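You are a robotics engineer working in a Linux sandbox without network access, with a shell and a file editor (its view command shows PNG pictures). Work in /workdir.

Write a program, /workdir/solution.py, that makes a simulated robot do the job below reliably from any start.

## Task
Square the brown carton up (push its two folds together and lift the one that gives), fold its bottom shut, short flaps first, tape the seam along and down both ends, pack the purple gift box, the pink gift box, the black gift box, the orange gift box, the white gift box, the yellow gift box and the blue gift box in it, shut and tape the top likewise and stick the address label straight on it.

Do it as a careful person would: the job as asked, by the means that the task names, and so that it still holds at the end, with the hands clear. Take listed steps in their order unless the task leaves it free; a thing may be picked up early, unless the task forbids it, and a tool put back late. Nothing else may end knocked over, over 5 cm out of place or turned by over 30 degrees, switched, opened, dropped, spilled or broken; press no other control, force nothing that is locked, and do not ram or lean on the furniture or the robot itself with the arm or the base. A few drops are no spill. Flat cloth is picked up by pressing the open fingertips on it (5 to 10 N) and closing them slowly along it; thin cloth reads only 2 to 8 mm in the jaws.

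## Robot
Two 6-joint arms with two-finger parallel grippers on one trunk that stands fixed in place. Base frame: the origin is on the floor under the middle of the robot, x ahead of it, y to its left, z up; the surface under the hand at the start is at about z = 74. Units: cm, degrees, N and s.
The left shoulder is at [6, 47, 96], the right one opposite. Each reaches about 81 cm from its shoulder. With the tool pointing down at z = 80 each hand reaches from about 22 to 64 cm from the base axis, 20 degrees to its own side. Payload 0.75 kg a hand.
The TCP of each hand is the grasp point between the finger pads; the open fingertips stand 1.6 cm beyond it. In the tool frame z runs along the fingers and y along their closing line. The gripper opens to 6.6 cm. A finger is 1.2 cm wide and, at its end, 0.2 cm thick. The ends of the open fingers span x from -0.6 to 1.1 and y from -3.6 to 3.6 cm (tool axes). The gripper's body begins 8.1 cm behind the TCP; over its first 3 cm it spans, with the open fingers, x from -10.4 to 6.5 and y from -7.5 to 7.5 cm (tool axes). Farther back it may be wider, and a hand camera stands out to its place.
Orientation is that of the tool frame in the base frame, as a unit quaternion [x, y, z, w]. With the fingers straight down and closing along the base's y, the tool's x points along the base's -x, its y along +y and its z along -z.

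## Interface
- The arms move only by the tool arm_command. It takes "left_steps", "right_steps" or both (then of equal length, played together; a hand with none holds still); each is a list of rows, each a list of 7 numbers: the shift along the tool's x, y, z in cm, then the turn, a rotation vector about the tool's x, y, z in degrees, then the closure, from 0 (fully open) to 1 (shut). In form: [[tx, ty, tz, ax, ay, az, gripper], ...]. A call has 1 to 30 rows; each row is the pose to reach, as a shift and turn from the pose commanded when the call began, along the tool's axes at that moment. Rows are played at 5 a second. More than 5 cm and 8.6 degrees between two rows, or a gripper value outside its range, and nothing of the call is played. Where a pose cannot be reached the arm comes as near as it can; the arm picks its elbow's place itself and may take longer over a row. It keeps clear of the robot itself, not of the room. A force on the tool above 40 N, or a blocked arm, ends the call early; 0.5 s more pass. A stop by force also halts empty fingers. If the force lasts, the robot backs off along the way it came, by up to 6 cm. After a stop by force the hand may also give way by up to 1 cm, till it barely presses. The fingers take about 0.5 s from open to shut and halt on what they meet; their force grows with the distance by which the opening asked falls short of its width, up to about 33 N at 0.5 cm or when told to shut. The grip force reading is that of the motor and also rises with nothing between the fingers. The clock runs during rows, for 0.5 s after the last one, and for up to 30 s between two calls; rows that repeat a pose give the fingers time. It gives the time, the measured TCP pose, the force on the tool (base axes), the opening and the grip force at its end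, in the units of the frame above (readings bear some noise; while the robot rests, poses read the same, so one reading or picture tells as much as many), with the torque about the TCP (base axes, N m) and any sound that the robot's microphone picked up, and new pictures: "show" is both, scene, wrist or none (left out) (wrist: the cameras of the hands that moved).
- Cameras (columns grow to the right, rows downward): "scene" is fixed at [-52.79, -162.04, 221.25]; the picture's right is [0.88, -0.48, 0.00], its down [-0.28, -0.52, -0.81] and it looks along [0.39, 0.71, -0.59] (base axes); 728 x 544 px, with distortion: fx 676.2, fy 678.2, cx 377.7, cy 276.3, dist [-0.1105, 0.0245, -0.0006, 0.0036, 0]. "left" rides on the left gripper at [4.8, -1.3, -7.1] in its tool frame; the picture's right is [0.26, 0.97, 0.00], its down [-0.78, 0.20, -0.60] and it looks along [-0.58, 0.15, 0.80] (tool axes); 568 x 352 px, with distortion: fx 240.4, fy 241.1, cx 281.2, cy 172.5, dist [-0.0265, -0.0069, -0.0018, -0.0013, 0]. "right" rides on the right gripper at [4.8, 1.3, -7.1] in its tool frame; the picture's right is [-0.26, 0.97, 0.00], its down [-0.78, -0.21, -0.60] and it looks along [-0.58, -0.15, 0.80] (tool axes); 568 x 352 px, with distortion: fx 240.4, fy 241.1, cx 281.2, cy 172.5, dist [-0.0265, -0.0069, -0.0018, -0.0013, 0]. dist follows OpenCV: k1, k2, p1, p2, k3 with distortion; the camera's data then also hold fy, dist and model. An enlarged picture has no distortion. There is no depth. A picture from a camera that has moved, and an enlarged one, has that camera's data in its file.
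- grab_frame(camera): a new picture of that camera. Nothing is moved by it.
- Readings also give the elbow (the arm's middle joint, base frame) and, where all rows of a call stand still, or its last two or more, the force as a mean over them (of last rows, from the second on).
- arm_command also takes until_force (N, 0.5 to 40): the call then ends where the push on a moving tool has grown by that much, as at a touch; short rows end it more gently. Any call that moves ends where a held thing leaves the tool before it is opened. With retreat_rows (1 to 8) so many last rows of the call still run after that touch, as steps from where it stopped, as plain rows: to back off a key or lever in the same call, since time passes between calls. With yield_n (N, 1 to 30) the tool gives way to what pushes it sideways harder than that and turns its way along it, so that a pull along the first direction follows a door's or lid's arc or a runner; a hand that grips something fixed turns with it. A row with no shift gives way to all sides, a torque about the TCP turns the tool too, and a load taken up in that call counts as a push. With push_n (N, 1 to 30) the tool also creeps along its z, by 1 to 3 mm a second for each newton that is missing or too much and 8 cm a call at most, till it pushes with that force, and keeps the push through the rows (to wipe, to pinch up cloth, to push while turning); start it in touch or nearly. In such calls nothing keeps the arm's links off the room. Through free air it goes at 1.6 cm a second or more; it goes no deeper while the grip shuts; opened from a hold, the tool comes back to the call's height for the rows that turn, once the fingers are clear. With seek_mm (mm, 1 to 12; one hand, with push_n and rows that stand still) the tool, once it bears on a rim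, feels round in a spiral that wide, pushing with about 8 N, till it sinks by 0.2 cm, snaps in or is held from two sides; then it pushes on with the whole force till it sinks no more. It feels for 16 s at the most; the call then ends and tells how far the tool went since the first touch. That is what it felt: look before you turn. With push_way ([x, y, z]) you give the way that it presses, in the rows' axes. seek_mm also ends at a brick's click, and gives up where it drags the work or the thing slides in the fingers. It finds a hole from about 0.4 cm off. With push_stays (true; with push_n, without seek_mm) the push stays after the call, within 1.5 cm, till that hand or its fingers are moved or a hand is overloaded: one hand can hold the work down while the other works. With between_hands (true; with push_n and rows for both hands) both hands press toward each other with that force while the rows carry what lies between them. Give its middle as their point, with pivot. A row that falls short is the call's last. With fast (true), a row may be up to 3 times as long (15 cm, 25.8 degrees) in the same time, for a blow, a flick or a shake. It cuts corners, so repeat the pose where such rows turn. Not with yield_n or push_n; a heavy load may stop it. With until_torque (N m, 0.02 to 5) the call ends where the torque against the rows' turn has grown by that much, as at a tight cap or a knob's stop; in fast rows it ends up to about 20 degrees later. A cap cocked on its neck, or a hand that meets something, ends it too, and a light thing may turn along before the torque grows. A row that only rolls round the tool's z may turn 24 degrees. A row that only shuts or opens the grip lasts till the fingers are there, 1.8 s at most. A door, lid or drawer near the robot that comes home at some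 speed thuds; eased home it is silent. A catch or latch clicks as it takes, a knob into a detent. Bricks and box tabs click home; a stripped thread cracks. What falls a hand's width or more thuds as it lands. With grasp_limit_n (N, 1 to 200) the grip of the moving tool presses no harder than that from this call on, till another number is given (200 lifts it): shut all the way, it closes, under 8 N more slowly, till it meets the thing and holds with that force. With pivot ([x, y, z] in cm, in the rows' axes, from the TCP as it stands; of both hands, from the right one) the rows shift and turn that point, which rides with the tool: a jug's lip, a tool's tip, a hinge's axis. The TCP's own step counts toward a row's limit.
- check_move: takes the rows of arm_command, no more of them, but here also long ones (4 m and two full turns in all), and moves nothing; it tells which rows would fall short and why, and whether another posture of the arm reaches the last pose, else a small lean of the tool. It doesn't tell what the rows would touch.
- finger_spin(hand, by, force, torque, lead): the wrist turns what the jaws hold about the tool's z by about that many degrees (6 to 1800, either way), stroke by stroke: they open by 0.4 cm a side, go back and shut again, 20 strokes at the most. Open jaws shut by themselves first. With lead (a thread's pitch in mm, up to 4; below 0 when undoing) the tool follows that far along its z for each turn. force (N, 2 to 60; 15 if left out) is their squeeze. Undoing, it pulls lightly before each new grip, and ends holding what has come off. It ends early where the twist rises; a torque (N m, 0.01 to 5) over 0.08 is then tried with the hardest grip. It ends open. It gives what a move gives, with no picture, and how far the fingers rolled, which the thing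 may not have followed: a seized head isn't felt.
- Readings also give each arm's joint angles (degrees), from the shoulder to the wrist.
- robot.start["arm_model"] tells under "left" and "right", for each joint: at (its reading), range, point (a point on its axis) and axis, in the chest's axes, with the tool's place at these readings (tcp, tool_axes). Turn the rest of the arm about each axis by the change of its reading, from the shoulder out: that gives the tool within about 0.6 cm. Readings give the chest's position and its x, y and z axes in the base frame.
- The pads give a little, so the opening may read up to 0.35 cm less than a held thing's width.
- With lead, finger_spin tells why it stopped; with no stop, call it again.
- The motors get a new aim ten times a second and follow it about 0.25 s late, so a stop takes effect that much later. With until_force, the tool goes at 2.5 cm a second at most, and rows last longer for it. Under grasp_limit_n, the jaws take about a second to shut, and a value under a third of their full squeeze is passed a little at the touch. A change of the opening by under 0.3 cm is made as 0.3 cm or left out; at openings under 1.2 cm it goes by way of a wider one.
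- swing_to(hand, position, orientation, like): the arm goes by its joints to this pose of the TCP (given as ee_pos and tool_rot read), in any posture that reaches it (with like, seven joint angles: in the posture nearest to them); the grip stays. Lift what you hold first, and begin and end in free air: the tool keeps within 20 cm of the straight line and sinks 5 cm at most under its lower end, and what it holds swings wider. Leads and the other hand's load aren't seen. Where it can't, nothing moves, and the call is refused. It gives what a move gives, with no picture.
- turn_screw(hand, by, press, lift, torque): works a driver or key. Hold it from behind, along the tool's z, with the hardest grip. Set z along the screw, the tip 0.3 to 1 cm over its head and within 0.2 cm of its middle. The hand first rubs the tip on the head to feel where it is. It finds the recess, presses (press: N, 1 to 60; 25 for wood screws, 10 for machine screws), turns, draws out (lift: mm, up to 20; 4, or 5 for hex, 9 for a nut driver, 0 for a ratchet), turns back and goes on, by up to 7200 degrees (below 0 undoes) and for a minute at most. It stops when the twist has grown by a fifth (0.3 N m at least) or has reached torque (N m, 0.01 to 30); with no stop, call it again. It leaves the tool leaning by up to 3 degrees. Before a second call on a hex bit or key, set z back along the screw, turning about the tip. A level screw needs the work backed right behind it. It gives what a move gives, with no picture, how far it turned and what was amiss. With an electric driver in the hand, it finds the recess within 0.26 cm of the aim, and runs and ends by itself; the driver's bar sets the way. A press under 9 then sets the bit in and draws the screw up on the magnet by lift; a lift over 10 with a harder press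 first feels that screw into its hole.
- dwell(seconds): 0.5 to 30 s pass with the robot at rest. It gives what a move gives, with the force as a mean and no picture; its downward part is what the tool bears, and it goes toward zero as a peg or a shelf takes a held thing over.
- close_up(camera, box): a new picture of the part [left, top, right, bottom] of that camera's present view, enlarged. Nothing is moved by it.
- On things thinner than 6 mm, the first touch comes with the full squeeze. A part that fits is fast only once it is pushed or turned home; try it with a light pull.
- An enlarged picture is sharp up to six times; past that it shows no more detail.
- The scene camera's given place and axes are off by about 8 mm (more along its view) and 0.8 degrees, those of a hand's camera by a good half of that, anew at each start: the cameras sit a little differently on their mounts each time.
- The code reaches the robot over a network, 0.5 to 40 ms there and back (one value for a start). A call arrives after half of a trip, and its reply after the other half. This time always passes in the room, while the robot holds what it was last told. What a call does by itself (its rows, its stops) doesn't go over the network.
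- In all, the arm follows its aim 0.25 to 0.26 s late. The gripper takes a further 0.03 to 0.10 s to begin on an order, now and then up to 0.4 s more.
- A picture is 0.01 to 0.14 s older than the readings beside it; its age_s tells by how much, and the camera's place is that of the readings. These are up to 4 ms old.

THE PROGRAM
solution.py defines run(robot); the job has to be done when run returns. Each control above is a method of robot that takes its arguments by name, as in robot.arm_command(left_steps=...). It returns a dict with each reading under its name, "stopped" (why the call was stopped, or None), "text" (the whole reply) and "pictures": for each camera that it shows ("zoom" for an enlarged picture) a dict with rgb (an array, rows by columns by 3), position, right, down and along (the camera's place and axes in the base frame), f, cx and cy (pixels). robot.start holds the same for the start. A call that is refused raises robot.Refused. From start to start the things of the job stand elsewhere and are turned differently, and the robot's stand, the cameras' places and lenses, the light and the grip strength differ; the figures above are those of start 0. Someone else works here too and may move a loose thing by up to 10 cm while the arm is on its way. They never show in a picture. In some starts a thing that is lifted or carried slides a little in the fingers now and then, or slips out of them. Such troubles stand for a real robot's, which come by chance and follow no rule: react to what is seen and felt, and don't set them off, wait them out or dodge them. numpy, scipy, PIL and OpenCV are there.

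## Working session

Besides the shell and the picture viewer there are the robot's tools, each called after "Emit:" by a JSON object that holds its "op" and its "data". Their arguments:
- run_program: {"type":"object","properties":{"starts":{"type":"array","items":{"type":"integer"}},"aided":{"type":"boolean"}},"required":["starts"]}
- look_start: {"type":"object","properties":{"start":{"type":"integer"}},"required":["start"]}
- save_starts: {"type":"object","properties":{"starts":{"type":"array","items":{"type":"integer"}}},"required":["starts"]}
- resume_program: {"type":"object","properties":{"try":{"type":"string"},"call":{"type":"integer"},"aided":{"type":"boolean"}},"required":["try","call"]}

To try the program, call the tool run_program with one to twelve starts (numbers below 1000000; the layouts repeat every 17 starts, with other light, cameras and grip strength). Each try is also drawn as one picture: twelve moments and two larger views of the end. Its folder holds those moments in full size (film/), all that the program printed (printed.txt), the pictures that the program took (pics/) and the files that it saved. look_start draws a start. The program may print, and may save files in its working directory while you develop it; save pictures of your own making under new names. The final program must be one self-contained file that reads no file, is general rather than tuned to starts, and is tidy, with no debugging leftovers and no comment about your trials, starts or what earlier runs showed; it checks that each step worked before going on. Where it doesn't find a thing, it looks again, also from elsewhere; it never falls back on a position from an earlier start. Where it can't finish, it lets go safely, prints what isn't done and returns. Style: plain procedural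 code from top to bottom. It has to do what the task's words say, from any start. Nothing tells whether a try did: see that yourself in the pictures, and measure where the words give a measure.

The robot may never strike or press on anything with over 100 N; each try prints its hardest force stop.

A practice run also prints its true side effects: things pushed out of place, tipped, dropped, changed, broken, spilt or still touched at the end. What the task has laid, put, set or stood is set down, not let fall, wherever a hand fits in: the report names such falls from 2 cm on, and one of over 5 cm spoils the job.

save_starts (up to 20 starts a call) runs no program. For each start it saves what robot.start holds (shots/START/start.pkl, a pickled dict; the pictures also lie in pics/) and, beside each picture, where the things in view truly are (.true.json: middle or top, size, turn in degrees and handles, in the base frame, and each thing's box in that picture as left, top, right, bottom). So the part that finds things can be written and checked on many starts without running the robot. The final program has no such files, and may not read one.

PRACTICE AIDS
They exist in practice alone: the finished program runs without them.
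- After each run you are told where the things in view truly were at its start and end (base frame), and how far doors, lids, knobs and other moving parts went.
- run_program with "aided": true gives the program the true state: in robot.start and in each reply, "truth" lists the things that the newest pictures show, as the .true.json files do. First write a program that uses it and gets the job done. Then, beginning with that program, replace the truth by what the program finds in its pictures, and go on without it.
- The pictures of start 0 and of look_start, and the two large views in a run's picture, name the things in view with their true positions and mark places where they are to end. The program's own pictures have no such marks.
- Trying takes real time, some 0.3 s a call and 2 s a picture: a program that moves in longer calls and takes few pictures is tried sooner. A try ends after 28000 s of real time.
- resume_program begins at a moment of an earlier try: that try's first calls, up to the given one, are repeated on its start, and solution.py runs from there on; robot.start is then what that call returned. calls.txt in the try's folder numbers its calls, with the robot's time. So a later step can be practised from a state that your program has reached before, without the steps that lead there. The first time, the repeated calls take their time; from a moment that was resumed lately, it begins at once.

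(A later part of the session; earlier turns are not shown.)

```bash
cd /workdir; cat src/gifts.py src/pack.py
```

```text
# ---------------------------------------------------------------- gift boxes

GIFT_SQUEEZE = 16
SLOPES = (0, -15, 15, -30, 30, -42, 42, -52)


def lying_about(but=()):
    """The solids of the things on the table, which may hide something."""
    return solids_at({name: place for name, place in PLACES.items() if name not in but}) + stand_solids()


def look_around(hand, point, reach, style):
    """Further views of a place: by this hand, and by the scene camera with the arms out of its way, as far as they are free."""
    views = [peek(hand, point, *style, distance=33)]
    if in_carton(point, reach - 3):
        views += [peek(hand, carton_now()[:3, 3], style[0] + bearing, tilt, distance=36) for bearing, tilt in ((0, 3), (70, 18), (-70, 18))]
    for arm in HANDS:
        if reach > 15 and not STATE[arm]["busy"]:
            views.append(peek(arm, point, -style[0], 20, distance=40))
            stand_aside(arm, point + disc(12, 6))
    return views + [zoom(point, reach + 5)]


def gifts_near(views, name, reach, carton, fallen):
    """The places of the loose gift boxes around where this one was. After a fall it may lie on its side, or in the carton."""
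    was, lies = PLACES[name][:2], {tuple(PLACES[name][3:])}
    loose = [gift for gift in GIFTS if gift in PLACES and np.hypot(*(PLACES[gift][:2] - was)) < reach + 3]
    lies |= {tuple(PLACES[gift][3:]) for gift in loose} | ({(), (1,)} if fallen else set())
    if fallen and in_carton(was, reach):
        lies |= {(tipped, 4 * BOARD + layer * GIFT[2]) for tipped in (0, 1) for layer in range(3)}
    packed = [gift for gift in GIFTS if gift not in PLACES and max(map(len, lies)) > 1]
    found = find_gifts(views, loose + packed, lying_about(but=loose) + carton, was, reach, sorted(lies))
    return {gift: found[gift] for gift in loose if gift in found}


def find_again(hand, name, views, fallen=False):
    """Finds a thing where it was or near there; failing that it looks from elsewhere. Tells how far it has moved."""
    was, carton = PLACES[name][:2], sum((ROOM.get(part, []) for part in SHELL), [])
    rounds = ((2.0, None), (13, None if name in GIFTS else (-30, 20, 0)), (15, (0, 10, 0)), (20, (70, 30, 60)), (70, (-70, 30, -60)))
    for reach, style in rounds[2 * fallen:]:
        if style:
            views = views + look_around(hand, vec(*was, TABLE + 2), reach, style)
        if name in GIFTS:
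            found = gifts_near(views, name, reach, carton, fallen or reach > 15)
        elif name == "gun" and (fallen or reach > 15):
            found = {name: find_fallen_gun(views, lying_about(but=[name]) + carton) if reach > 15 else None}
        else:
            found = {name: find(views, name, lying_about(but=[name]) + carton, was, reach)}
        if found.get(name) is not None:
            for thing, place in found.items():
                note(thing, place)
            return np.hypot(*(PLACES[name][:2] - was))
    raise Trouble("the %s is not to be found" % title(name))


def still_there(hand, name, views):
    """Looks once more at a thing that the hand is poised over, and tells if it has stayed within 2 cm of its place."""
    poised = STATE[hand]["q"]
    if find_again(hand, name, views) > 2.0:
        return False
    if STATE[hand]["q"] is not poised:
        travel(hand, poised)
    return True


def title(name):
    return name + " gift box" if name in GIFTS else dict(gun="tape gun", feeder="label feeder").get(name, name)


def gift_grip(slope, quarter, twist=0.0):
    """The tool's pose on a gift box, in the box's frame; the hand leans by `slope` to the side of its camera."""
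    return put((0.25, 0, 0.8), (0, 0, GIFT[2] - 1.2), rot_z(90 * quarter + twist) @ rot_y(180 + slope))


def from_above(T, height):
    return [shifted(T, height * UP), T]


def grasp_ways(name, slope, twist=0):
    """The ways to a gift box, along the fingers, and up. A grip that is askew by `twist` turns the box on by as much before it rises."""
    x, y, yaw, *lie = PLACES[name]
    ways, depth = [], 8.0 * in_carton((x, y))
    for quarter, turned in [(quarter, turned) for quarter in range(4) for turned in (0, 180)[:1 + any(lie[:1])]]:
        T, last = (gift_pose(x, y, yaw + turned + more, *lie) @ gift_grip(slope, quarter, twist) for more in (0, twist))
        ways.append([shifted(T, UP - (6 + depth) * T[:3, 2]), shifted(T, 0.5 * UP - 2.5 * T[:3, 2]), T, last, shifted(last, 7 * UP - depth * T[:3, 2])])
    return ways


def held_gift(hand, expected):
    """The pose of the gift box in the tool's frame, as the hand's camera shows it; None if the hand holds none."""
    if not 3.2 < opening(hand) < 5.6:
        return None
    T, view = at(hand), look(hand)
    held = lambda x: pose((x[0], 0, x[1])) @ expected @ pose((0, 0, 0), turn(expected[1, :3], x[2]))
    numbers, _, share = fit_edges([view], lambda x: gift_at(T @ held(x)), (0, 0, 0), (0.6, 0.5, 6), (20, 12, 7, 4, 3))
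    return held(numbers) if share > 0.25 else expected


def close_on(hand, name, slope, twist=0):
    """Shuts the hand on a gift box, and gives its way; None if the box has been moved or is in the fingers' way."""
    fingers(hand, 0.0)
    set_out(hand, grasp_ways(name, slope, twist), [name], gap=0.8)
    if not still_there(hand, name, [look(hand)]):
        return None
    way = min(grasp_ways(name, slope, twist), key=lambda way: np.linalg.norm(rotvec(goal(hand)[:3, :3].T @ way[0][:3, :3])))
    if move(**{hand: way[:3]}, cm=1.5) and lag(hand)[2] < 0.9:
        fingers(hand, 1.0, 5, grasp_limit_n=GIFT_SQUEEZE)
        return way
    move(**{hand: way[0]})
    find_again(hand, name, [], fallen=True)
    return None


def take_gift(hand, name, slope):
    """Picks the gift box up, and gives its pose in the tool's frame; None if it does not sit squarely in the fingers."""
    way = close_on(hand, name, slope)
    if way is None:
        return None
    if 3.2 < opening(hand) < 5.15:
        move(**{hand: way[4]})
        K = held_gift(hand, inv(gift_grip(slope, 0)))
        if K is not None:
            STATE[hand]["held"] = np.array([(*apply(K, (x, y, z)), 1.2) for x in (-1.5, 1.5) for y in (-1.5, 1.5) for z in (1.1, 2.7)])
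            STATE[hand]["gift"] = name, K
            del PLACES[name], ROOM[name]
            return K
    let_go(hand, 0.0)
    find_again(hand, name, [], fallen=True)
    return None


def turn_gift(hand, name, slope, twist):
    """Turns a gift box where it stands with a grip that is askew, which is too weak to carry it by."""
    way = close_on(hand, name, slope, twist)
    if way is not None:
        move(**{hand: shifted(way[3], 0.2 * UP)}, degrees=3)
        let_go(hand, 0.0)
        PLACES[name] = PLACES[name] + twist * (np.arange(len(PLACES[name])) == 2)
        find_again(hand, name, [look(hand)])


def let_go(hand, closure, rise=8.0):
    fingers(hand, closure)
    STATE[hand].update(held=np.zeros((0, 4)), load=None, gift=None)
    move(**{hand: shifted(goal(hand), rise * UP)}, cm=2.0)


def ways_down(hand, B):
    return [from_above(shifted(B, UP), 6)]


def setting_ways(hand, K, B, approach):
    """The tool's ways to set a gift box down at B, whichever side comes first; `approach` gives the box's, to 1 cm above."""
    return [[P @ pose((0, 0, 0), rot_z(90 * quarter)) @ inv(K) for P in way] for way in approach(hand, B) for quarter in range(4)]


def set_gift(hand, name, K, B, approach):
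    """Sets the held gift box down at this pose. Tells if it stayed in the hand till then; if not, it is looked for."""
    merit, number, way, q = rate(hand, setting_ways(hand, K, B, approach), reach=8, gap=0.8)
    if merit < -1.2:
        raise Trouble("the %s hand cannot set the %s down" % (hand, title(name)))
    STATE[hand]["halted"] = B
    travel(hand, q)
    seen = held_gift(hand, K)
    if seen is not None:
        way = [T @ K @ inv(seen) for T in way]
        if move(**{hand: way}, cm=1.5):
            T = shifted(way[-1], -lag(hand).clip(-0.5, 0.5) * (1, 1, 0))
            move(**{hand: shifted(T, -1.35 * UP)}, cm=0.6)
    kept = opening(hand) > 3.2
    let_go(hand, 0.1, 3.5)
    move(**{hand: [T for T in way[::-1] if T[2, 3] > goal(hand)[2, 3]]})
    if not kept:
        print("LOST", name)
        PLACES[name] = vec(*STATE[hand]["halted"][:2, 3], 0)
        find_again(hand, name, [], fallen=True)
    return kept


def free_spots(hand, name, busy):
    """Places on the table that are free and handy for this hand, the nearest first."""
    spots = PLAN[::8, ::8].reshape(-1, 3) + TABLE * UP
    room = ruler(blocks_but((name, "table")) + busy)(np.column_stack([spots + 6 * UP, np.full(len(spots), 3.0)])).min(0)
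    out = np.linalg.norm((spots - SHOULDER[hand])[:, :2], axis=1)
    good = (room > 4.5) & (spots[:, 0] > STATE["edge"] + 5) & (out > 26) & (out < 56) & (np.abs(spots[:, 1]) < 53)
    cost = np.linalg.norm(spots[:, :2] - PLACES[name][:2], axis=1) + 3 * np.maximum(out - 46, 0) - 3 * np.minimum(room, 7)
    return spots[good][np.argsort(cost[good])]


def hand_for(name):
    return HANDS[int(PLACES[name][1] < -0.8)]


def roomiest_grip(name):
    """The hand, the slope and the twist with the most room at this gift box. Slopes beyond the usual ones take a tipped box from above."""
    def merit(grip):
        hand, slope, twist = grip
        room = rate(hand, grasp_ways(name, slope, twist), (name, other(hand)), gap=0.8)[0]
        return min(room, 0.6 if slope in SLOPES else 0.2) - abs(slope) / 500

    hands, tipped = HANDS if in_carton(PLACES[name]) else [hand_for(name)], any(PLACES[name][3:4])
    for hand in hands:
        fingers(hand, 0.0)
    square_ = max(((hand, slope, 0) for hand in hands for slope in SLOPES + (75, 90, 105, -75, -90, -105) * tipped), key=merit)
    if tipped or merit(square_) > -0.1:
        return square_
    return max([square_] + [(hand, slope, twist) for hand in hands for slope in SLOPES for twist in (12, -12, 20, -20)], key=merit)


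def move_aside(name, busy):
    """Puts a gift box upright on a free and handy place, off these blocks. One that lies on its side where the hand
    has no room to lean is first brought out as it lies."""
    for attempt in range(7):
        hand, slope, twist = roomiest_grip(name)
        if rate(hand, grasp_ways(name, slope, twist), [name], gap=0.8)[0] < 0.5:
            stand_aside(other(hand), vec(*PLACES[name][:2], TABLE)[None])
        if twist:
            turn_gift(hand, name, slope, twist)
            continue
        lies = [(0,)] if slope in SLOPES else [(-45, 1), (-135, 1)]
        places = [vec(*spot_[:2], bearing_of(spot_ - SHOULDER[hand]) + yaw, *tipped) for spot_ in free_spots(hand, name, busy)[:40] for yaw, *tipped in lies]
        grips = [gift_pose(*place) @ gift_grip(slope if slope in SLOPES else min(SLOPES), quarter) for place in places for quarter in range(4)]
        room, number = rate(hand, [from_above(T, 7) for T in grips], [name])[:2]
        if room < 0:
            raise Trouble("there is no room for the %s" % title(name))
        K = take_gift(hand, name, slope)
        if K is not None and set_gift(hand, name, K, gift_pose(*places[number // 4]), ways_down):
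            note(name, places[number // 4])
            find_again(hand, name, [look(hand)])
            if len(PLACES[name]) == 3:
                return
    raise Trouble("could not move the %s" % title(name))


# ---------------------------------------------------------------- packing

# Places in the carton, and the layer. They leave room for the right short flap to swing down.
BERTHS = ((-4.6, 3.2, 0), (-4.6, -3.2, 0), (2.0, 3.2, 0), (2.0, -3.2, 0), (-5.5, 3.2, 1), (-5.5, -3.2, 1), (-0.2, 0.0, 1))
FLOOR = 3 * BOARD - HALF[2]


def splay_ways(flap):
    """A shut hand bends a long flap outward from inside."""
    ways = []
    for slope, slant, flip in [(slope, slant, flip) for slope in (8, 14) for slant in (0, 0.2, 0.35) for flip in (1, -1)]:
        axes = tool_axes(lean(inward(flap), slope) + slant * inward("lefthand"), flip * inward("lefthand"))
        way = [put(TIP, place, axes) for place in on_flap(flap, np.linspace(22, -85, 12), 6.5, -3.0, -1)]
        ways.append([shifted(way[0], 5 * UP)] + way + [shifted(way[-1], 13 * UP)])
    return ways


def splay_long_flaps():
    """Bends both long flaps outward at once, to make room for the hands."""
    for hand in HANDS:
        fingers(hand, 1.0)
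    left, right = set_out_both(dict(left=splay_ways("far"), right=splay_ways("near")), ("walls", "near", "far"), gap=0.8)
    move(left[1:-1], right[1:-1], cm=1.0)
    call("dwell", seconds=4)
    move(left[-1], right[-1])
    expect(near=-42, far=-42)
    inspect(near=(-70, 10), far=(-70, 10))


def ways_in(hand, B):
    """A gift box's ways from over the open carton to B. It leans toward the shoulder, and slides to the left at the last."""
    C = carton_now()
    axis, beside = np.cross(UP, SHOULDER[hand] - C[:3, 3]), B[:3, 3] + 1.5 * C[:3, 0]
    places = [C[:3, 3] + 14.5 * UP, vec(*(0.6 * beside + 0.4 * C[:3, 3])[:2], C[2, 3] + 6), beside + 4.8 * UP, beside + UP, B[:3, 3] + UP]
    return [[pose(place + 0.05 * tilt * UP, turn(axis, tilt) @ B[:3, :3]) for place, tilt in zip(places, (last + more, last + more / 3, last + more / 5, last, last))]
            for last in (0, 4, 8, 12) for more in (10, 22)]


def berth_pose(name):
    x, y, layer = BERTHS[GIFTS.index(name)]
    return carton_now() @ pose((x, y, FLOOR + layer * GIFT[2]))


def packing_grip(name):
    """The hand and the slope that suit both the gift box's place and its berth best, after their merit."""
    hand = hand_for(name)
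    fingers(hand, 0.2)
    stand_aside(other(hand), carton_now()[None, :3, 3])
    setting = lambda slope: rate(hand, setting_ways(hand, inv(gift_grip(slope, 0)), berth_pose(name), ways_in), reach=8, gap=0.8)[0]
    merits = [(min(rate(hand, grasp_ways(name, slope), [name], gap=0.8)[0], 0.5) + min(setting(slope), 0.3) - abs(slope) / 300, hand, slope) for slope in SLOPES[:5]]
    return max(merits)


def lies_in(hand, name):
    """Notes how the carton has shifted, and tells if the gift box shows in its berth; if not, it is looked for on the table."""
    for bearing, tilt in ((0, 5), (60, 20), (-60, 20)):
        views = glance(peek(hand, berth_pose(name)[:3, 3], bearing, tilt, distance=34))
        B = berth_pose(name)
        model = lambda x: gift_at(shifted(B, x[:3]) @ pose((0, 0, 0), rot_z(x[3])))
        numbers, _, share = max((fit_edges(views, model, (*shift, 0), (1, 1, 0.5, 8), (12, 8, 5, 3), others=blocks_but([name])) for shift in disc(1.5, 1.5)),
                                key=lambda fit: fit[2])
        print("packed", name, numbers.round(1), round(share, 2))
        if share > 0.35:
            ROOM.update({gift: gift_at(berth_pose(gift)) for gift in GIFTS if gift not in PLACES})
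            return True
    PLACES[name] = vec(*B[:2, 3], 0)
    find_again(hand, name, [], fallen=True)
    return False


def pack(name):
    for attempt in range(7):
        merit, hand, slope = packing_grip(name) if len(PLACES[name]) == 3 else (-1, None, None)
        if merit < 0:
            move_aside(name, [])
            merit, hand, slope = packing_grip(name)
        K = take_gift(hand, name, slope)
        if K is not None and set_gift(hand, name, K, berth_pose(name), ways_in) and lies_in(hand, name):
            return
    raise Trouble("could not pack the %s" % title(name))


def pack_all():
    splay_long_flaps()
    for name in GIFTS:
        pack(name)
    for name in GIFTS:
        del ROOM[name]
    inspect()
```

```bash
cd /workdir; cat src/setup.py src/flaps.py
```

```text
# ---------------------------------------------------------------- setting the carton up

DIAGONAL = -50.0


def workplace():
    return vec(max(37.0, STATE["edge"] + 8.5), -3.5, DIAGONAL)


def anvil_way(F, along):
    """The left hand, half open, standing on the table behind the left fold."""
    T = F @ put(TIP, (-13.3, along - 0.6, -0.2), tool_axes(lean(X, 27), -Y))
    return [shifted(T, 10 * UP), shifted(T, 2 * UP), T]


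def pusher(F, along, flip, x, z, slope=12.0):
    """The open right hand with the inside of its rear finger's tip at this place of the carton's cross-section."""
    return F @ put((0.25, 3.3 * flip, 1.6), (x, along, z), tool_axes(lean(-X, slope), flip * X))


def pusher_way(F, along, flip, first=2.0, push=3.2):
    """The right hand comes down beside the right fold, and carries it on an arc from this angle of the wall to past upright."""
    fold = lambda angle: vec(10.6 + 17 * np.cos(np.radians(angle)), 0.3 + 17 * np.sin(np.radians(angle)))
    x, z = fold(first) + (2.8, -0.2)
    way = [pusher(F, along, flip, x, z + rise, np.interp(first, (20, 120), (12, 45))) for rise in (8 if first < 8 else 4, 2, 0)]
    for angle in np.linspace(first, 100, 24):
        x, z = fold(angle) + unit((-13.4, 0.3) - fold(angle)) * np.interp(angle, (2, 30, 60, 120), (push, 0.8 * push, 1.6, 1.2))
        way.append(pusher(F, along, flip, x, z, np.interp(angle, (20, 120), (12, 45))))
    return way


def fold_places(F, ignore):
    """Where along the folds the hands have the most room, and how much."""
    options = []
    for along in (0, -2, 2, -4, 4):
        left = rate("left", [anvil_way(F, np.clip(along, -3, 3))], ignore)
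        right = rate("right", [pusher_way(F, along, flip) for flip in (1, -1)], ignore)
        options.append((min(left[0], right[0]) - 0.05 * abs(along), along))
    return max(options)


def drag_ways(hand, F, G):
    """A shut hand bears on the flat carton with the back of a finger, and takes it from F to G."""
    ways = []
    for way_in in (SIDE[hand] * X, Y, unit(Y + SIDE[hand] * X)):
        for flip in (1, -1):
            T = put(TIP, (7 - 11 * SIDE[hand], 0, -0.1), tool_axes(lean(way_in, 25), flip * way_in))
            ways.append([shifted(F @ T, 6 * UP)] + [blend(F, G, t) @ T for t in (0, 0.5, 1)] + [shifted(G @ T, 6 * UP)])
    return ways


def squaring_place():
    """The nearest place for the flat carton where it can be squared and stood up."""
    now, fixed, best = PLACES["carton"], ("carton", "table", *GIFTS, *HANDS), (-99, None)
    rim = [(x, y, z) for x in range(-12, 30, 2) for y in (-13.3, -6.5, 0, 6.5, 13.3) for z in (1, 5)]
    places = [vec(*(now[:2] + shift[:2] + 8.5 * (heading(now[2]) - heading(yaw))[:2]), yaw) for shift in disc(7.5, 1.5) for yaw in (now[2], -82, -90)]
    for place in sorted(places, key=lambda place: np.linalg.norm((place - now) / (1, 1, 4))):
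        G, cost = flat_pose(*place), 0.2 * far_off(place) + 0.03 * np.linalg.norm((place - now) / (1, 1, 4))
        merit = min(ruler(blocks_but(fixed))(np.column_stack([apply(G, rim), np.zeros(len(rim))])).min() / 2, 0.8)
        if merit - cost > best[0]:
            merit = min(merit, fold_places(G, fixed)[0])
        if merit - cost > best[0]:
            merit = min(merit, rate("left", standing_ways(carton_pose(*place), workplace()), fixed)[0])
        best = max(best, (merit - cost, place), key=lambda item: item[0])
    return best[1]


def make_room(place):
    """Moves the gift boxes that lie where the hands or the carton will have to be, or that the carton would hide."""
    F, G, W = flat_pose(*PLACES["carton"]), flat_pose(*place), flat_pose(*workplace())
    busy = [block(G, (-22, -6.5, 0), (35, 6.5, 9)), block(W, (-14.5, -11, 0), (14.5, 11, 9)), block(W @ pose((0, 0, 0), rot_z(-40)), (-14.5, -11, 0), (14.5, 11, 9))]
    if far_off(place):
        busy += [block(blend(F, G, t), (-12, -13.5, 0), (29, 13.5, 9)) for t in (0.5, 1)]
    busy.append(block(np.eye(4), (40, -20, TABLE), (80, 16, TABLE + 9)))
    for name in sorted(GIFTS, key=lambda name: -np.hypot(*(PLACES[name] - PLACES["carton"])[:2])):
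        if ruler(busy)(vec(*PLACES[name][:2], TABLE + 2, 3.3)[None]).min() < 0:
            move_aside(name, busy)


def far_off(place):
    return np.hypot(*(place - PLACES["carton"])[:2]) > 1.4 or abs(place[2] - PLACES["carton"][2]) > 4


def find_flat():
    F = flat_pose(*PLACES["carton"])
    find_again("left", "carton", [peek(hand, apply(F, (x, 0, 1)), tilt=10) for hand, x in zip(HANDS, (-8, 25))] + [zoom(apply(F, (8, 0, 0)), 24)])


def lay_ready():
    """Slides the flat carton to where there is room to square it."""
    find_flat()
    place = squaring_place()
    for attempt in range(3):
        make_room(place)
        if not far_off(place):
            return
        for hand in HANDS:
            fingers(hand, 1.0)
        F, G = flat_pose(*PLACES["carton"]), flat_pose(*place)
        left, right = set_out_both({hand: drag_ways(hand, F, G) for hand in HANDS}, ("carton", "table"))
        move(left[1:], right[1:], cm=1.0)
        note("carton", place)
        find_flat()


def break_folds(F, along, flip, height, firm):
    """Pushes the flat carton's folds together with this force and lifts the right one a little.
    Gives the rest of the hand's way; None if no fold gave."""
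    beside = pusher_way(F, along, flip)[2]
    land("right", shifted(beside, -1.3 * UP))
    rise = np.clip(at("right")[2, 3] - beside[2, 3] + height, -0.7, 0.7)
    move(right=shifted(beside, rise * UP), cm=0.5)
    for push in np.arange(2.0, 5.0, 0.4):
        way = [shifted(T, rise * UP) for T in pusher_way(F, along, flip, push=push)]
        if not move(right=way[3], cm=0.7) or np.hypot(*STATE["reply"]["right_wrist_force"][:2]) > firm:
            break
    pressed = lag("right") @ F[:3, 0]
    if move(right=way[4:12]) and lag("right") @ F[:3, 0] < pressed + 0.3:
        return way[12:]
    move(right=way[10:1:-1])
    move(right=way[0])
    return None


def press_over(F, way):
    """Carries the right fold on till the walls lean as far as they go, and keeps them so till the creases have yielded."""
    move(right=way)
    for _ in range(12):
        if lag("right")[2] < 1.5 and np.linalg.norm(STATE["reply"]["right_wrist_force"]) < 21:
            move(right=shifted(goal("right"), F[:3, :3] @ (-0.1, 0, -0.55)), cm=0.6)
    call("dwell", seconds=15)
    move(right=[shifted(way[-1], F[:3, :3] @ shift) for shift in ((0, 0, 0), (4, 0, 2), (9, 0, 6), (12, 0, 10))], cm=1.5)


def square():
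    """Pushes the carton's two folds together till the right one rises, and so far over that it springs back to square."""
    expect(place=PLACES.pop("carton"), shear=88.0)
    del ROOM["carton"]
    for attempt in range(5):
        F, angle, ignore = flat_pose(*CARTON["numbers"][:3]), max(2.0, 90 - angle_of("shear")), (*SHELL, "table")
        fingers("left", 0.5)
        fingers("right", 0.0)
        along = fold_places(F, (*ignore, *HANDS))[1]
        left = set_out("left", [anvil_way(F, np.clip(along, -3, 3))], (*ignore, "right"), gap=1.0)
        flip = max((1, -1), key=lambda flip: rate("right", [pusher_way(F, along, flip, angle)], (*ignore, "left"), gap=1.0)[0])
        way = set_out("right", [pusher_way(F, along, flip, angle)], (*ignore, "left"), gap=1.0)
        move(left[1], way[1])
        land("left", left[2])
        if angle < 8:
            way = break_folds(F, along, flip, 0.7 - 0.12 * attempt, 26 + 1.5 * attempt)
        else:
            move(right=way[2:4], cm=0.7)
            way = way[4:]
        if way:
            press_over(F, way)
        move(left=[shifted(goal("left"), F[:3, :3] @ shift) for shift in ((-1.5, 0, 2), (-6, 0, 16))])
        expect(place=(*apply(F, (5, 0, 0))[:2], CARTON["numbers"][2]), shear=0.0)
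        inspect(7.0, [dict(CARTON, numbers=numbers) for numbers in varied(CARTON["numbers"], 3, (20, 40, 88))], shear=(-20, 88))
        if angle_of("shear") < 9:
            return
    raise Trouble("the carton would not stay square")


def standing_way(C, S, flip, slant):
    """The left hand takes the upper long flap of the lying carton C and swings it up till it stands at S."""
    G = pose((-4.5, HALF[1], 11.2), tool_axes(rot_y(-slant) @ -UP, flip * Y))
    first = C @ pose(G[:3, 3], rot_x(-12) @ G[:3, :3])
    last = S @ pose(G[:3, 3], rot_x(-11) @ G[:3, :3])
    back = shifted(first, -6 * (C @ G)[:3, 2])
    way = [shifted(back, 6 * UP), back, first]
    for t in np.linspace(0, 1, 7):
        T, tilts = blend(first, last, t), np.radians(89 * t + vec(0, 4, 8))
        way.append(pose((*T[:2, 3], TABLE + 2 + (17.2 * np.cos(tilts) + (11.5 + S[2, 3] - TABLE) * np.sin(tilts)).max()), T[:3, :3]))
    return way + [shifted(S @ G, -0.3 * UP)]


def standing_ways(C, place):
    return [standing_way(C, upright_pose(*place), flip, slant) for slant in (25, 40, 55, 10) for flip in (1, -1)]


def stand_up():
    """Stands the lying carton up at the workplace, with the flaps that face the robot on top."""
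    for attempt in range(4):
        fingers("left", 0.0)
        stand_aside("right", upright_pose(*workplace())[None, :3, 3])
        way = set_out("left", standing_ways(carton_now(), workplace()), SHELL)
        move(left=way[1])
        move(left=way[2], cm=1.5)
        fingers("left", 1.0, 6, grasp_limit_n=200)
        move(left=way[3:], cm=1.5, degrees=4)
        fingers("left", 0.5)
        move(left=shifted(goal("left"), 7 * UP - 4 * goal("left")[:3, 2]))
        before = dict(CARTON)
        CARTON["lying"] = False
        expect(place=workplace())
        inspect(4.0, [before])
        if not CARTON["lying"]:
            return set_straight()
    raise Trouble("could not stand the carton up")


def set_straight():
    """Takes the standing carton by its near long flap, and draws it to the workplace if it is off."""
    for attempt in range(3):
        off = CARTON["numbers"][:3] - workplace()
        if np.hypot(*off[:2]) < 1.6 and abs(off[2]) < 4:
            return
        C, S = carton_now(), upright_pose(*workplace())
        grips = [hinge_of("near")[0] @ pose((0, 0, 0), rot_x(-angle_of("near"))) @ pose((0, 0, 6.8), tool_axes(lean(X, slant), flip * Y))
                 for slant in (0, 20, -20, 35, -35) for flip in (1, -1)]
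        fingers("right", 0.3)
        stand_aside("left", S[None, :3, 3])
        way = set_out("right", [[C @ G @ pose((0, 0, -6))] + [blend(C, S, t) @ G for t in (0, 0.33, 0.66, 1)] for G in grips], SHELL)
        move(right=way[1], cm=1.5)
        fingers("right", 1.0, 5, grasp_limit_n=200)
        move(right=way[2:], cm=1.0, degrees=3)
        fingers("right", 0.5)
        move(right=goal("right") @ pose((0, 0, -7)))
        expect(place=workplace())
        inspect(4.0)


def tipping_way(hand, C, L, flip, swing_):
    """A shut hand presses the back of a finger on an end wall, and rolls the carton from C onto its far wall, at L."""
    way_in = SIDE[hand] * X
    hold = lambda gap: put((0.25, flip * 0.2, 1.6), vec(0, -5.3, 0.3) - way_in * (HALF[0] + 0.3 + gap),
                           rot_x(swing_) @ tool_axes(lean(way_in, 28), flip * way_in))
    way = [shifted(C @ hold(3), 4 * UP), C @ hold(2), C @ hold(-0.8)]
    for t in np.linspace(0, 1, 10):
        B = blend(C, pose(L[:3, 3], L[:3, :3] @ rot_x(90)), t) @ pose((0, 0, 0), rot_x(-90 * t))
        low = apply(B, [(0, y, z) for y in (-8.9, 8.9) for z in (-13.7, 5.2)])[:, 2].min()
        way.append(shifted(B, (TABLE + 1.5 - low) * UP) @ hold(-0.8))
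    return way + [L @ hold(-0.8), L @ hold(2), shifted(L @ hold(3), 8 * UP)]


def tip_over():
    """Rolls the carton between both hands from its open top onto its side, with that top toward the robot."""
    place = vec(workplace()[0] + 4, -3, -90)
    for attempt in range(4):
        C, L = carton_now(), flat_pose(*place, TABLE + HALF[1] + BOARD) @ pose((0, 0, 0), rot_x(-90))
        for hand in HANDS:
            fingers(hand, 1.0)
        left, right = set_out_both({hand: [tipping_way(hand, C, L, flip, swing_) for swing_ in (60, 50) for flip in (1, -1)] for hand in HANDS}, SHELL)
        move(left[1], right[1], hold=2)
        move(left[2], right[2], cm=1.0)
        move(left[3:-3], right[3:-3], cm=2.0, degrees=4)
        move(left[-3:-1], right[-3:-1], cm=1.0)
        move(left[-1], right[-1])
        before = dict(CARTON)
        CARTON.update(lying=True, bottom=True, taped=False)
        expect(place=place, shear=0, **dict.fromkeys(FLAPS, 0))
        inspect(4.0, [before])
        if CARTON["lying"]:
            return
    raise Trouble("could not turn the carton over")


# ---------------------------------------------------------------- flaps

def on_flap(flap, angles, radii, along=0.0, side=1):
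    """Places for a fingertip beside a flap at these angles: outside it (side 1) or inside (-1), `along` the carton's x or y."""
    H = carton_now() @ hinge_of(flap, angle_of("shear"))[0]
    along *= np.cross(FLAPS[flap], UP).sum()
    return [apply(H, rot_x(-angle) @ (along, -0.5 * side, radius)) for angle, radius in np.broadcast(angles, radii)]


def inward(flap):
    return carton_now()[:3, :3] @ FLAPS[flap]


def short_way(flap, rolls, last, along=0.0):
    """A shut hand folds a short flap, and on into the carton; on the way it turns from the first roll to the second."""
    angles, way = np.linspace(min(angle_of(flap), 0) - 20, last, 20), []
    for angle, place in zip(angles, on_flap(flap, angles, np.interp(angles, (20, 80), (7.0, 6.0)), along)):
        axes = tool_axes(-UP, rot_z(np.interp(angle, (35, 100), rolls)) @ inward(flap))
        way.append(put(TIP, place, turn(np.cross(inward(flap), UP), np.interp(angle, (0, 90, 165), (30, 20, -12))) @ axes))
    return [shifted(way[0], 2 * UP - 2 * inward(flap))] + way


def back_out(way, flap):
    """The way back from a folded short flap."""
    return way[11:][::-1] + [shifted(way[11], 7 * UP - 2 * inward(flap))]


def crease_short_flaps():
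    """Folds both short flaps so far in that they stay shut."""
    for attempt in range(3):
        for hand in HANDS:
            fingers(hand, 1.0)
        ways = lambda hand, along: [short_way(hand + "hand", rolls, 170, along) for rolls in ((0, -58), (-180, -122))]
        along = max((0, -1, -2, -4), key=lambda along: min(rate("right", ways("right", along), (*SHELL, "left"))[0], 0.5))
        left, right = set_out_both({hand: ways(hand, along) for hand in HANDS}, SHELL)
        move(left[1:], right[1:], cm=1.0)
        call("dwell", seconds=6)
        move(back_out(left, "lefthand"), back_out(right, "righthand"))
        expect(lefthand=92, righthand=92, shear=0)
        inspect(lefthand=(0, 110), righthand=(0, 110))
        if min(angle_of("lefthand"), angle_of("righthand")) > 84:
            return
    raise Trouble("the short flaps would not stay down")


def long_ways(flap, last=110):
    """A shut hand folds a long flap from outside, and ends bearing on it."""
    angles = np.linspace(min(angle_of(flap), 0) - 20, last, 16)
    ways = [[put(TIP, place, tool_axes(lean(rot_z(slant) @ inward(flap), slope), flip * np.cross(inward(flap), UP)))
             for place in on_flap(flap, angles, 6.0, -2.5)] for slope, slant in ((36, 0), (44, 0), (44, 15), (44, 30), (52, 30)) for flip in (1, -1)]
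    return [[shifted(way[0], 2 * UP - inward(flap))] + way for way in ways]


def holding_ways(first, along):
    """The open left hand brings the far flap down with one finger; the other one lands on the near flap."""
    ways = []
    for slope, slant, flip in [(slope, slant, flip) for slope in (48, 56) for slant in (38, 50) for flip in (1, -1)]:
        way_in = rot_z(slant) @ inward("far")
        across = np.cross(way_in, UP)
        way = [put(TIP, place + 3.45 * across, tool_axes(lean(way_in, slope), flip * across))
               for place in on_flap("far", np.linspace(first, 95, 8), 6.6, along)]
        ways.append([shifted(way[0], 3 * UP - 2 * way_in)] + way + [shifted(way[-1], -1.6 * UP)])
    return ways


def hold_both():
    """While the right hand keeps the near flap down, the left one takes over both long flaps."""
    tip, outward = apply(goal("right"), TIP), -inward("near")
    flatter = put(TIP, (*tip[:2], carton_now()[2, 3] + HALF[2] - 0.7), turn(np.cross(UP, outward), 18) @ goal("right")[:3, :3])
    move(shifted(goal("left"), 10 * UP - 5 * inward("far")), flatter)
    expect(near=90, far=45)
    fingers("left", 0.0)
    move(left=set_out("left", holding_ways(25, 8.5) + holding_ways(25, 7.0), SHELL, gap=0.5)[1:], cm=1.0)
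    expect(far=90)
    STATE["left"]["busy"] = True
    move(right=shifted(goal("right"), 10 * UP + 8 * outward))


def fold_long_flaps():
    """Folds both long flaps at once, so that the light carton stays where it is."""
    for hand in HANDS:
        fingers(hand, 1.0)
    left, right = set_out_both(dict(left=long_ways("far"), right=long_ways("near")), SHELL, gap=0.8)
    move(left[1:], right[1:], cm=1.0)
    hold_both()


def fold_short_top_flaps():
    """Creases the right short flap; the left one lies on the gift boxes and has to be held. Gives the left hand's pose over it."""
    for hand in HANDS:
        fingers(hand, 1.0)
    ignore = ("walls", "lefthand", "righthand")
    lefts = [short_way("lefthand", (roll, roll), 96, 4.0) for roll in (45, 65, -160, 20, -135)]
    rights = [short_way("righthand", (roll, roll), 170, along) for along in (3.0, 0.0, -3.0) for roll in (58, -58, 122, 40)]
    in_line = rate("right", rights[:8], (*ignore, "left"), gap=0.8)[0] > 0.4
    left, right = set_out_both(dict(left=lefts, right=rights[:8] if in_line else rights), ignore, gap=0.8)
    move(left[1:], right[1:], cm=1.0)
    call("dwell", seconds=10)
    move(right=back_out(right, "righthand"))
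    clamp = put(TIP, apply(left[-1], TIP), turn(inward("lefthand") + 0.5 * inward("near"), -16) @ left[-1][:3, :3])
    move(left=[clamp, shifted(clamp, -2.2 * UP)], cm=0.7)
    expect(lefthand=98, righthand=96)
    return shifted(clamp, 12 * UP - 4 * inward("lefthand"))


def fold_top_flaps():
    """Folds the short flaps, then the near long one, which keeps them down, and last the far one."""
    for attempt in range(3):
        above = fold_short_top_flaps()
        set_out("right", long_ways("near"), SHELL, gap=0.8)
        glance(look("right"), righthand=(40, 110))
        if angle_of("righthand") > 82:
            way = set_out("right", long_ways("near"), SHELL, gap=0.8)
            if move(right=way[1:], cm=1.0):
                break
            move(right=way[::-1])
        move(left=above)
        inspect(6.0, near=(-70, 60), lefthand=(20, 110), righthand=(20, 110))
    else:
        raise Trouble("the top flaps would not go down")
    expect(near=90)
    move(left=above)
    move(left=set_out("left", long_ways("far"), SHELL, gap=0.8)[1:], cm=1.0)
    hold_both()
```

```bash
cd /workdir; cat src/label.py; cat src/dev.py w/all.py
```

```text
# ---------------------------------------------------------------- the label

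# Its frame: at the end that the feeder offers, with x along it.
LABEL, NIP, LABEL_Y = vec(11.4, 7.6), 1.5, 3.7
PITCHES = (22, 30, 40)


def label_solids(L, bends):
    """The label in thirds, each bent down from the one before."""
    solids = []
    for bend in bends:
        L = L @ pose((0, 0, 0), rot_y(bend))
        solids.append(block(L, (0, -LABEL[1] / 2, 0), (LABEL[0] / 3, LABEL[1] / 2, 0.02)))
        L = L @ pose((LABEL[0] / 3, 0, 0))
    return solids


def label_grip(pitch, slant, flip, slid=np.eye(4)):
    """The tool's pose on the label, which it bends down by `pitch` without twisting it."""
    return pose(NIP * X, rot_y(pitch)) @ inv(slid) @ put(TIP, (0, 0, 0), tool_axes(heading(slant), flip * UP))


def unprinted(view, point):
    """The view without the dark print of a label at this point."""
    kernel = cv2.getStructuringElement(cv2.MORPH_ELLIPSE, (2 * int(0.45 * scale_at(view, point)) + 1,) * 2)
    return dict(view, tone=cv2.morphologyEx(view["tone"], cv2.MORPH_CLOSE, kernel))


def offered_label(pulled=0.0, aside=0.0, yaw=0.0, bend=0.0):
    """The label on the feeder, drawn out so far: its solids, and its frame."""
    far = flat_pose(*PLACES["feeder"]) @ pose((aside, 3.1 - pulled, 7.5), rot_z(yaw - 90))
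    solids = label_solids(far, (0, bend * np.clip(pulled / 3.8, 0, 1), bend))
    return solids, pose(solids[-1][0, 1:3].mean(0), far[:3, :3] @ rot_z(180))


def find_label():
    """Looks how far the label has come out of the feeder."""
    point, views = apply(offered_label()[1], (2, 0, 0)), []
    for bearing, tilt in ((0, 20), (50, 40), (-50, 40)):
        views += [peek("left", point, bearing, tilt, distance=24), zoom(point, 14)]
        fits = [fit_edges(views, lambda x: offered_label(*x)[0], (pulled, 0, 0, bend), (1, 0.7, 5, 8), (16, 10, 6, 4, 3, 2))
                for pulled in np.arange(0, 7, 1.5) for bend in (3, 20)]
        numbers, _, share = max(fits, key=lambda fit: fit[2])
        print("offered", numbers.round(1), round(share, 2))
        if share > 0.4:
            return numbers
    raise Trouble("the label is lost")


def peeling_way(G, lie):
    L = offered_label(*lie)[1]
    back = shifted(L @ G, -4 * unit((L @ G)[:3, 2] * (1, 1, 0)))
    return [shifted(back, 5 * UP), back, L @ G] + [L @ pose((x, 0, z)) @ G for x, z in ((min(lie[0] - 6, -1), 1), (lie[0] - 10.5, 4), (lie[0] - 9, 12))]


def laying_way(G):
    """The label's far end lands first, and the fingers come down on an arc about it."""
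    reach = LABEL[0] - NIP
    places = [vec(LABEL[0] / 2 - NIP - reach * np.cos(angle), LABEL_Y, TOP + reach * np.sin(angle)) for angle in np.radians((42, 32, 24, 16, 9, 5))]
    return [carton_now() @ pose(place) @ G for place in [places[0] + 3 * UP] + places]


def carry_label(way, cm):
    """A label that bends may stop the move as if it were lost, so the hand goes on."""
    for T in way:
        if not move(left=T, cm=cm):
            move(left=T, cm=cm)


def held_label(slant, flip):
    """How the label has slid and turned in the left fingers, as the cameras show it; None if they hold none."""
    nip = at("left") @ inv(label_grip(0, slant, flip)) @ pose(NIP * X)
    slid = lambda x: pose((x[0], x[1], 0), rot_z(x[2]))
    model = lambda x: label_solids(nip @ slid(x) @ pose((-NIP, 0, x[5]), rot_x(x[6])), (x[3], x[4], x[4] / 2))
    starts = [(out, 0, yaw, droop, 12, 0, 0) for yaw in (0, -12, 12, -25, 25, -38, 38) for out, droop in ((0, 0), (1.1, 0), (1.1, 25))]
    middle, views = apply(nip, (4.2, 0, -1)), []
    for count, (bearing, tilt) in enumerate(((0, 25), (-45, 40), (40, 45))):
        views += [unprinted(view, middle) for view in (peek("right", middle, bearing, tilt, distance=24), zoom(middle, 14))]
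        if count:
            fits = [fit_edges(views, model, start, (0.7, 0.7, 7, 5, 8, 0.4, 4), (16, 10, 6, 4, 3, 2)) for start in starts]
            numbers, _, share = max(fits, key=lambda fit: fit[2] - abs(fit[0][2]) / 600)
            print("label", numbers.round(1), round(share, 2))
            if share > 0.38 - 0.06 * (count - 1):
                return slid(numbers[:3] * (1, 1, abs(numbers[2]) > 2.5))
    return None


def laying_ways(slant, flip, slid=np.eye(4)):
    return [laying_way(label_grip(pitch, slant, flip, slid)) for pitch in PITCHES]


def take_label():
    """Peels the label off the feeder and brings it over the carton. Gives the left hand's ways to lay it straight."""
    holds, lie = [(slant, flip) for slant in (0, -20, 20, -35, 35, -50, 50) for flip in (1, -1)], np.zeros(4)
    for attempt in range(6):
        fingers("left", 0.6)
        stand_aside("right", carton_now()[None, :3, 3])
        styles = [(pitch, *hold) for hold in holds if rate("left", laying_ways(*hold), SHELL)[0] > 0.3 for pitch in PITCHES]
        merit, number, _, q = rate("left", [peeling_way(label_grip(*style), lie) for style in styles], ["feeder"], reach=8, gap=1.0)
        if merit < -0.3:
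            break
        G, hold = label_grip(*styles[number]), styles[number][1:]
        print("style", styles[number], round(merit, 2))
        travel("left", q)
        if not (lie.any() or still_there("left", "feeder", [look("left"), zoom(vec(*PLACES["feeder"][:2], TABLE + 6), 14)])):
            continue
        way = peeling_way(G, lie)
        move(left=way[1])
        move(left=way[2], cm=1.0)
        fingers("left", 1.0, 5, grasp_limit_n=200)
        carry_label(way[3:], 1.2)
        STATE["left"]["held"] = np.array([(*apply(inv(label_grip(0, *hold)), (x, y, -0.15 * x)), 2.0) for x in (4, 9) for y in (-2.5, 2.5)])
        set_out("left", laying_ways(*hold), SHELL)
        STATE["left"]["held"] = np.zeros((0, 4))
        slid = held_label(*hold)
        if slid is not None:
            return laying_ways(*hold, slid)
        lie = find_label()
    raise Trouble("could not peel the label off")


def dab(axes, x, y, depth=0.8):
    """The way of the shut right hand onto a place of the label."""
    return [carton_now() @ put(TIP, (x, LABEL_Y + y, TOP + z), axes) for z in (3, 1, -depth)]


def press_label(axes, places):
    for x, y in places:
        way = dab(axes, x, y)
        move(right=way[:2])
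        move(right=way[2], cm=0.7, hold=2)
        move(right=way[0])


def label_lies():
    """Looks whether the label lies flat and straight on the carton's top."""
    views = inspect()
    C = carton_now() @ pose((0, LABEL_Y, TOP + 0.05), rot_z(180))
    model = lambda x: label_solids(C @ pose((x[0], x[1], 0), rot_z(x[2])) @ pose((-LABEL[0] / 2, 0, 0)), (0, 0, -x[3]))
    views = [unprinted(view, C[:3, 3]) for view in views + [peek("left", C[:3, 3], 40, 45, distance=22)]]
    fits = [fit_edges(views, model, (x, y, yaw, 0), (1, 1, 5, 10), (12, 8, 5, 3, 2)) for x, y, _ in disc(1.5, 1.5) for yaw in (0, -15, 15)]
    numbers, _, share = max(fits, key=lambda fit: fit[2])
    print("lies", numbers.round(1), round(share, 2))
    return share > 0.27 and abs(numbers[2]) < 10 and numbers[3] < 11


def stick_label():
    """Lays the label on the far half of the top, has the right hand keep it there while the left lets go, and presses it on."""
    ways = take_label()
    stand_aside("right", carton_now()[None, :3, 3])
    carry_label(set_out("left", ways, SHELL)[1:], 0.7)
    fingers("right", 1.0)
    options = [tool_axes(lean(unit(Y - 0.4 * X), slope), flip * X) for slope in (25, 35, 45) for flip in (1, -1)]
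    ways = [[shifted(dab(axes, 3.8, 0)[0], 3 * UP)] + dab(axes, 3.8, 2.6) + dab(axes, 0, 0) for axes in options]
    axes = carton_now()[:3, :3].T @ set_out("right", ways, SHELL)[0][:3, :3]
    press_label(axes, [(3.8, 0)])
    move(right=dab(axes, 0, 0), cm=0.8)
    fingers("left", 0.85)
    move(left=[shifted(goal("left"), rise * UP - back * inward("lefthand")) for back, rise in ((3.5, 0.7), (12, 9))], cm=1.0)
    move(right=dab(axes, 0, 0)[0])
    for attempt in range(2):
        press_label(axes, [(x, y) for x in (-3.8, 0, 3.8) for y in (0, -2.6, 2.6)])
        move(right=shifted(goal("right"), 6 * UP))
        if label_lies():
            return
        set_out("right", [dab(axes, 0, 0)[:1]])
    raise Trouble("the label does not lie flat and straight")


import pickle, os, glob, copy
from PIL import Image
np.set_printoptions(precision=2, suppress=True, linewidth=200)
DEV = dict(n=0, log=[])
_call = call

def call(name, **arguments):
    reply = _call(name, **arguments)
    DEV["n"] += 1
    if reply.get("stopped") and name != "arm_command": print(DEV["n"], name, "stopped", reply["stopped"])
    if reply.get("truth"): DEV["truth"] = reply["truth"]
    return reply

_move = move
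def move(*a, **k):
    ok = _move(*a, **k)
    r = STATE["reply"]
    for h in HANDS:
        if k.get(h) is not None and ok:
            s = STATE[h]
            DEV["log"].append((h, s["q"], posture(h, s["aim"], s["q"])[0], posture(h, at(h), s["q"])[0], s["slack"], r[h + "_wrist_force"], r[h + "_ft_torque"], DEV["n"], s["load"]))
    return ok

def show(h, tag=""):
    r = STATE["reply"]; T = at(h); A = goal(h)
    print(DEV["n"], tag, h[0], "pos", T[:3, 3].round(1), "lag", lag(h).round(1), "rot", rotvec(T[:3, :3] @ A[:3, :3].T).round(1), "F", np.round(r[h + "_wrist_force"]), "w", r[h + "_grip_width"], "q", joints(h).round().astype(int))

def dproject(p, X):
    d = np.atleast_2d(X) - p["position"]
    z = d @ p["along"]
    x, y = d @ p["right"] / z, d @ p["down"] / z
    return np.column_stack([p["cx"] + p["f"] * x, p["cy"] + p.get("fy", p["f"]) * y])

def snap(cam, name=None, box=None):
    r = call("grab_frame", camera=cam) if box is None else call("close_up", camera=cam, box=[int(b) for b in box])
    p = next(iter(r["pictures"].values()))
    name = "%s%03d" % (name or cam[0], DEV["n"])
    Image.fromarray(p["rgb"]).save(name + ".png")
    pickle.dump(p | {"truth": r.get("truth"), "tools": {h: at(h) for h in HANDS}, "q": {h: motor_angles(h) for h in HANDS}, "w": {h: opening(h) for h in HANDS}, "slack": {h: STATE[h]["slack"] for h in HANDS}}, open(name + ".pkl", "wb"))
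    return p

def dzoom(X, radius=25):
    p = DEV.get("scene") or STATE["robot"].start["pictures"]["scene"]
    u, v = dproject(p, X)[0]
    r = radius * p["f"] / np.linalg.norm(X - p["position"])
    return snap("scene", "z", [max(0, u - r * 1.33), max(0, v - r), min(727, u + r * 1.33), min(543, v + r)])

def things():
    t = DEV.get("truth") or STATE["robot"].start["truth"]
    return t["things"] if isinstance(t, dict) else t

def truth(name):
    return next((x for x in things() if x["name"] == name), None)

def angles(X=None, radius=25):
    snap("scene") if X is None else dzoom(np.asarray(X, float), radius)
    short = lambda s: "".join(w[0] for w in s.replace("brown carton", "").replace("bottom", "B").replace("top", "T").replace("flap", "").replace("wall", "W").replace("red tape", "").split()) or "C"
    print("   ", DEV["n"], "; ".join("%s %s" % (short(x["name"]), "%d" % x["now"] if "now" in x else (x.get("centre", x.get("top")), x.get("yaw"), x.get("tilt"))) for x in sorted(things(), key=lambda x: x["name"]) if "carton" in x["name"] or "tape" in x["name"]))

_view_of = view_of
def view_of(picture, hand=None):
    v = _view_of(picture, hand)
    name = "%s%03d" % (hand[0] if hand else "S" if "dist" in picture and np.any(picture["dist"]) else "z", DEV["n"])
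    if "robot" in STATE and DEV.get("save", True):
        pickle.dump(picture | {"truth": DEV.get("truth"), "q": {h: motor_angles(h) for h in HANDS}, "w": {h: opening(h) for h in HANDS}, "cal": calib()}, open(name + ".pkl", "wb"))
        Image.fromarray(picture["rgb"]).save(name + ".png")
    v["file"] = name
    return v

def calib():
    return copy.deepcopy(dict(mount=MOUNT, shoulder=SHOULDER, offsets={h: STATE[h]["offsets"] for h in HANDS}, places=PLACES, room=ROOM, carton=CARTON, gun=GUN, held={h: STATE[h]["held"] for h in HANDS}))

def versus():
    """Found places against the truth."""
    T = {t["name"]: t for t in things()}; out = []
    for n, p in PLACES.items():
        t = next((t for k, t in T.items() if "yaw" in t and "centre" in t and (k == "brown carton" if n == "carton" else n + " gift" in k if n in GIFTS else k.endswith(n))), None)
        if t: out.append("%s %.1f %.1f %.0f" % (n[:3], p[0] - t["centre"][0], p[1] - t["centre"][1], wrap(p[2] - t["yaw"], 90 if n in GIFTS else 360)))
    print("   vs truth:", "; ".join(out))

def checkpoint(**extra):
    keep = {k: v for k, v in STATE.items() if k != "robot"}
    keep["reply"] = {k: v for k, v in keep["reply"].items() if k != "pictures"}
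    pickle.dump(dict(state=keep, n=DEV["n"], truth=DEV.get("truth"), scene=DEV.get("scene") or STATE["robot"].start["pictures"]["scene"], extra=extra, cal=calib()), open("ck%d.pkl" % DEV["n"], "wb"))
    print("CHECKPOINT", DEV["n"])

def resume(robot, run, n):
    c = pickle.load(open("/workdir/runs/%03d_start%s/ck%d.pkl" % (run, DEV.get("start") or os.getcwd().split("start")[-1], n), "rb"))
    if "state" in c: STATE.update(c["state"])
    else:
        STATE["reply"] = c["last"]
        for h in HANDS: STATE[h] = dict(q=c["q"][h], grip=c["grip"][h], load=None, slack=c["slack"][h], goal=c["goal"][h], aim=c["aim"][h])
    STATE["robot"] = robot
    for h in HANDS: STATE[h].setdefault("busy", False); STATE[h].setdefault("gift", None)
    if "cal" in c:
        for d, k in ((MOUNT, "mount"), (SHOULDER, "shoulder"), (PLACES, "places"), (ROOM, "room"), (CARTON, "carton"), (GUN, "gun")): d.update(c["cal"].get(k, {}))
    DEV.update(n=c["n"], scene=c["scene"], truth=c.get("truth"))
    return c["extra"]

def run(robot):
    try:
        trial(robot)
    except (Trouble, robot.Refused) as e:
        import traceback; print("TROUBLE", DEV["n"], e, [f.name for f in traceback.extract_tb(e.__traceback__)][2:]); checkpoint(); snap("scene"); clear_away()
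    pickle.dump(DEV["log"], open("log.pkl", "wb"))
    print(" " * 2500)

def state(tag=""):
    """The carton as believed, against the truth."""
    print(tag, "believed", CARTON["numbers"].round(1))
    angles(carton_now()[:3, 3], 28)

def start_or_resume(robot, run=None, n=None):
    if run: return resume(robot, run, n)
    begin(robot); mount_cameras(); furnish()
    STATE["scene"] = view_of(robot.start["pictures"]["scene"])
    survey(); GUN['home'] = PLACES['gun']; checkpoint()

if False:
    _roll = roll
    def roll(*places):
        for p in (places if DEV.get("slow") else [None]):
            _roll(*([p] if p else places)); C = inv(carton_now()); K0 = gun_in_tool(*GUN["seat"])
            print("  ", DEV["n"], "cmd", np.round(p or places[-1], 1), "read", (apply(C @ at("right") @ K0, ROLLER) - TOP * UP).round(1), "w", opening("right"), "left lag", (C[:3, :3] @ lag("left")).round(1))

def gifts_truth(names=GIFTS):
    C = inv(carton_now()); out = []
    for n in names:
        t = truth(n + " gift box")
        if t: out.append("%s %s y%d t%d" % (n[:3], apply(C, t["centre"]).round(1), wrap(t["yaw"] - CARTON["numbers"][2], 90), t.get("tilt", 0)))
    t = truth("brown carton inside")
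    print("   in C:", "; ".join(out), t and (apply(C, t["top"]).round(1), t["yaw"]))


NAMES = "lay_ready square stand_up crease_short_flaps fold_long_flaps tape_shut tip_over stand_up pack_all fold_top_flaps tape_shut stick_label".split()
def whole(robot, run=None, n=None, last=99):
    first = (start_or_resume(robot, run, n) or {}).get("step", 0)
    if not run and robot.start.get('truth'): versus()
    for k, step in list(enumerate(NAMES))[first:last]:
        DEV["step"] = step
        globals()[step]()
        print("==", k, step, "t=%d" % STATE["reply"]["time_s"], end=" "); checkpoint(step=k + 1)
    if last == 99: clear_away()
    print("ALL DONE")

def trial(robot):
    whole(robot)
```

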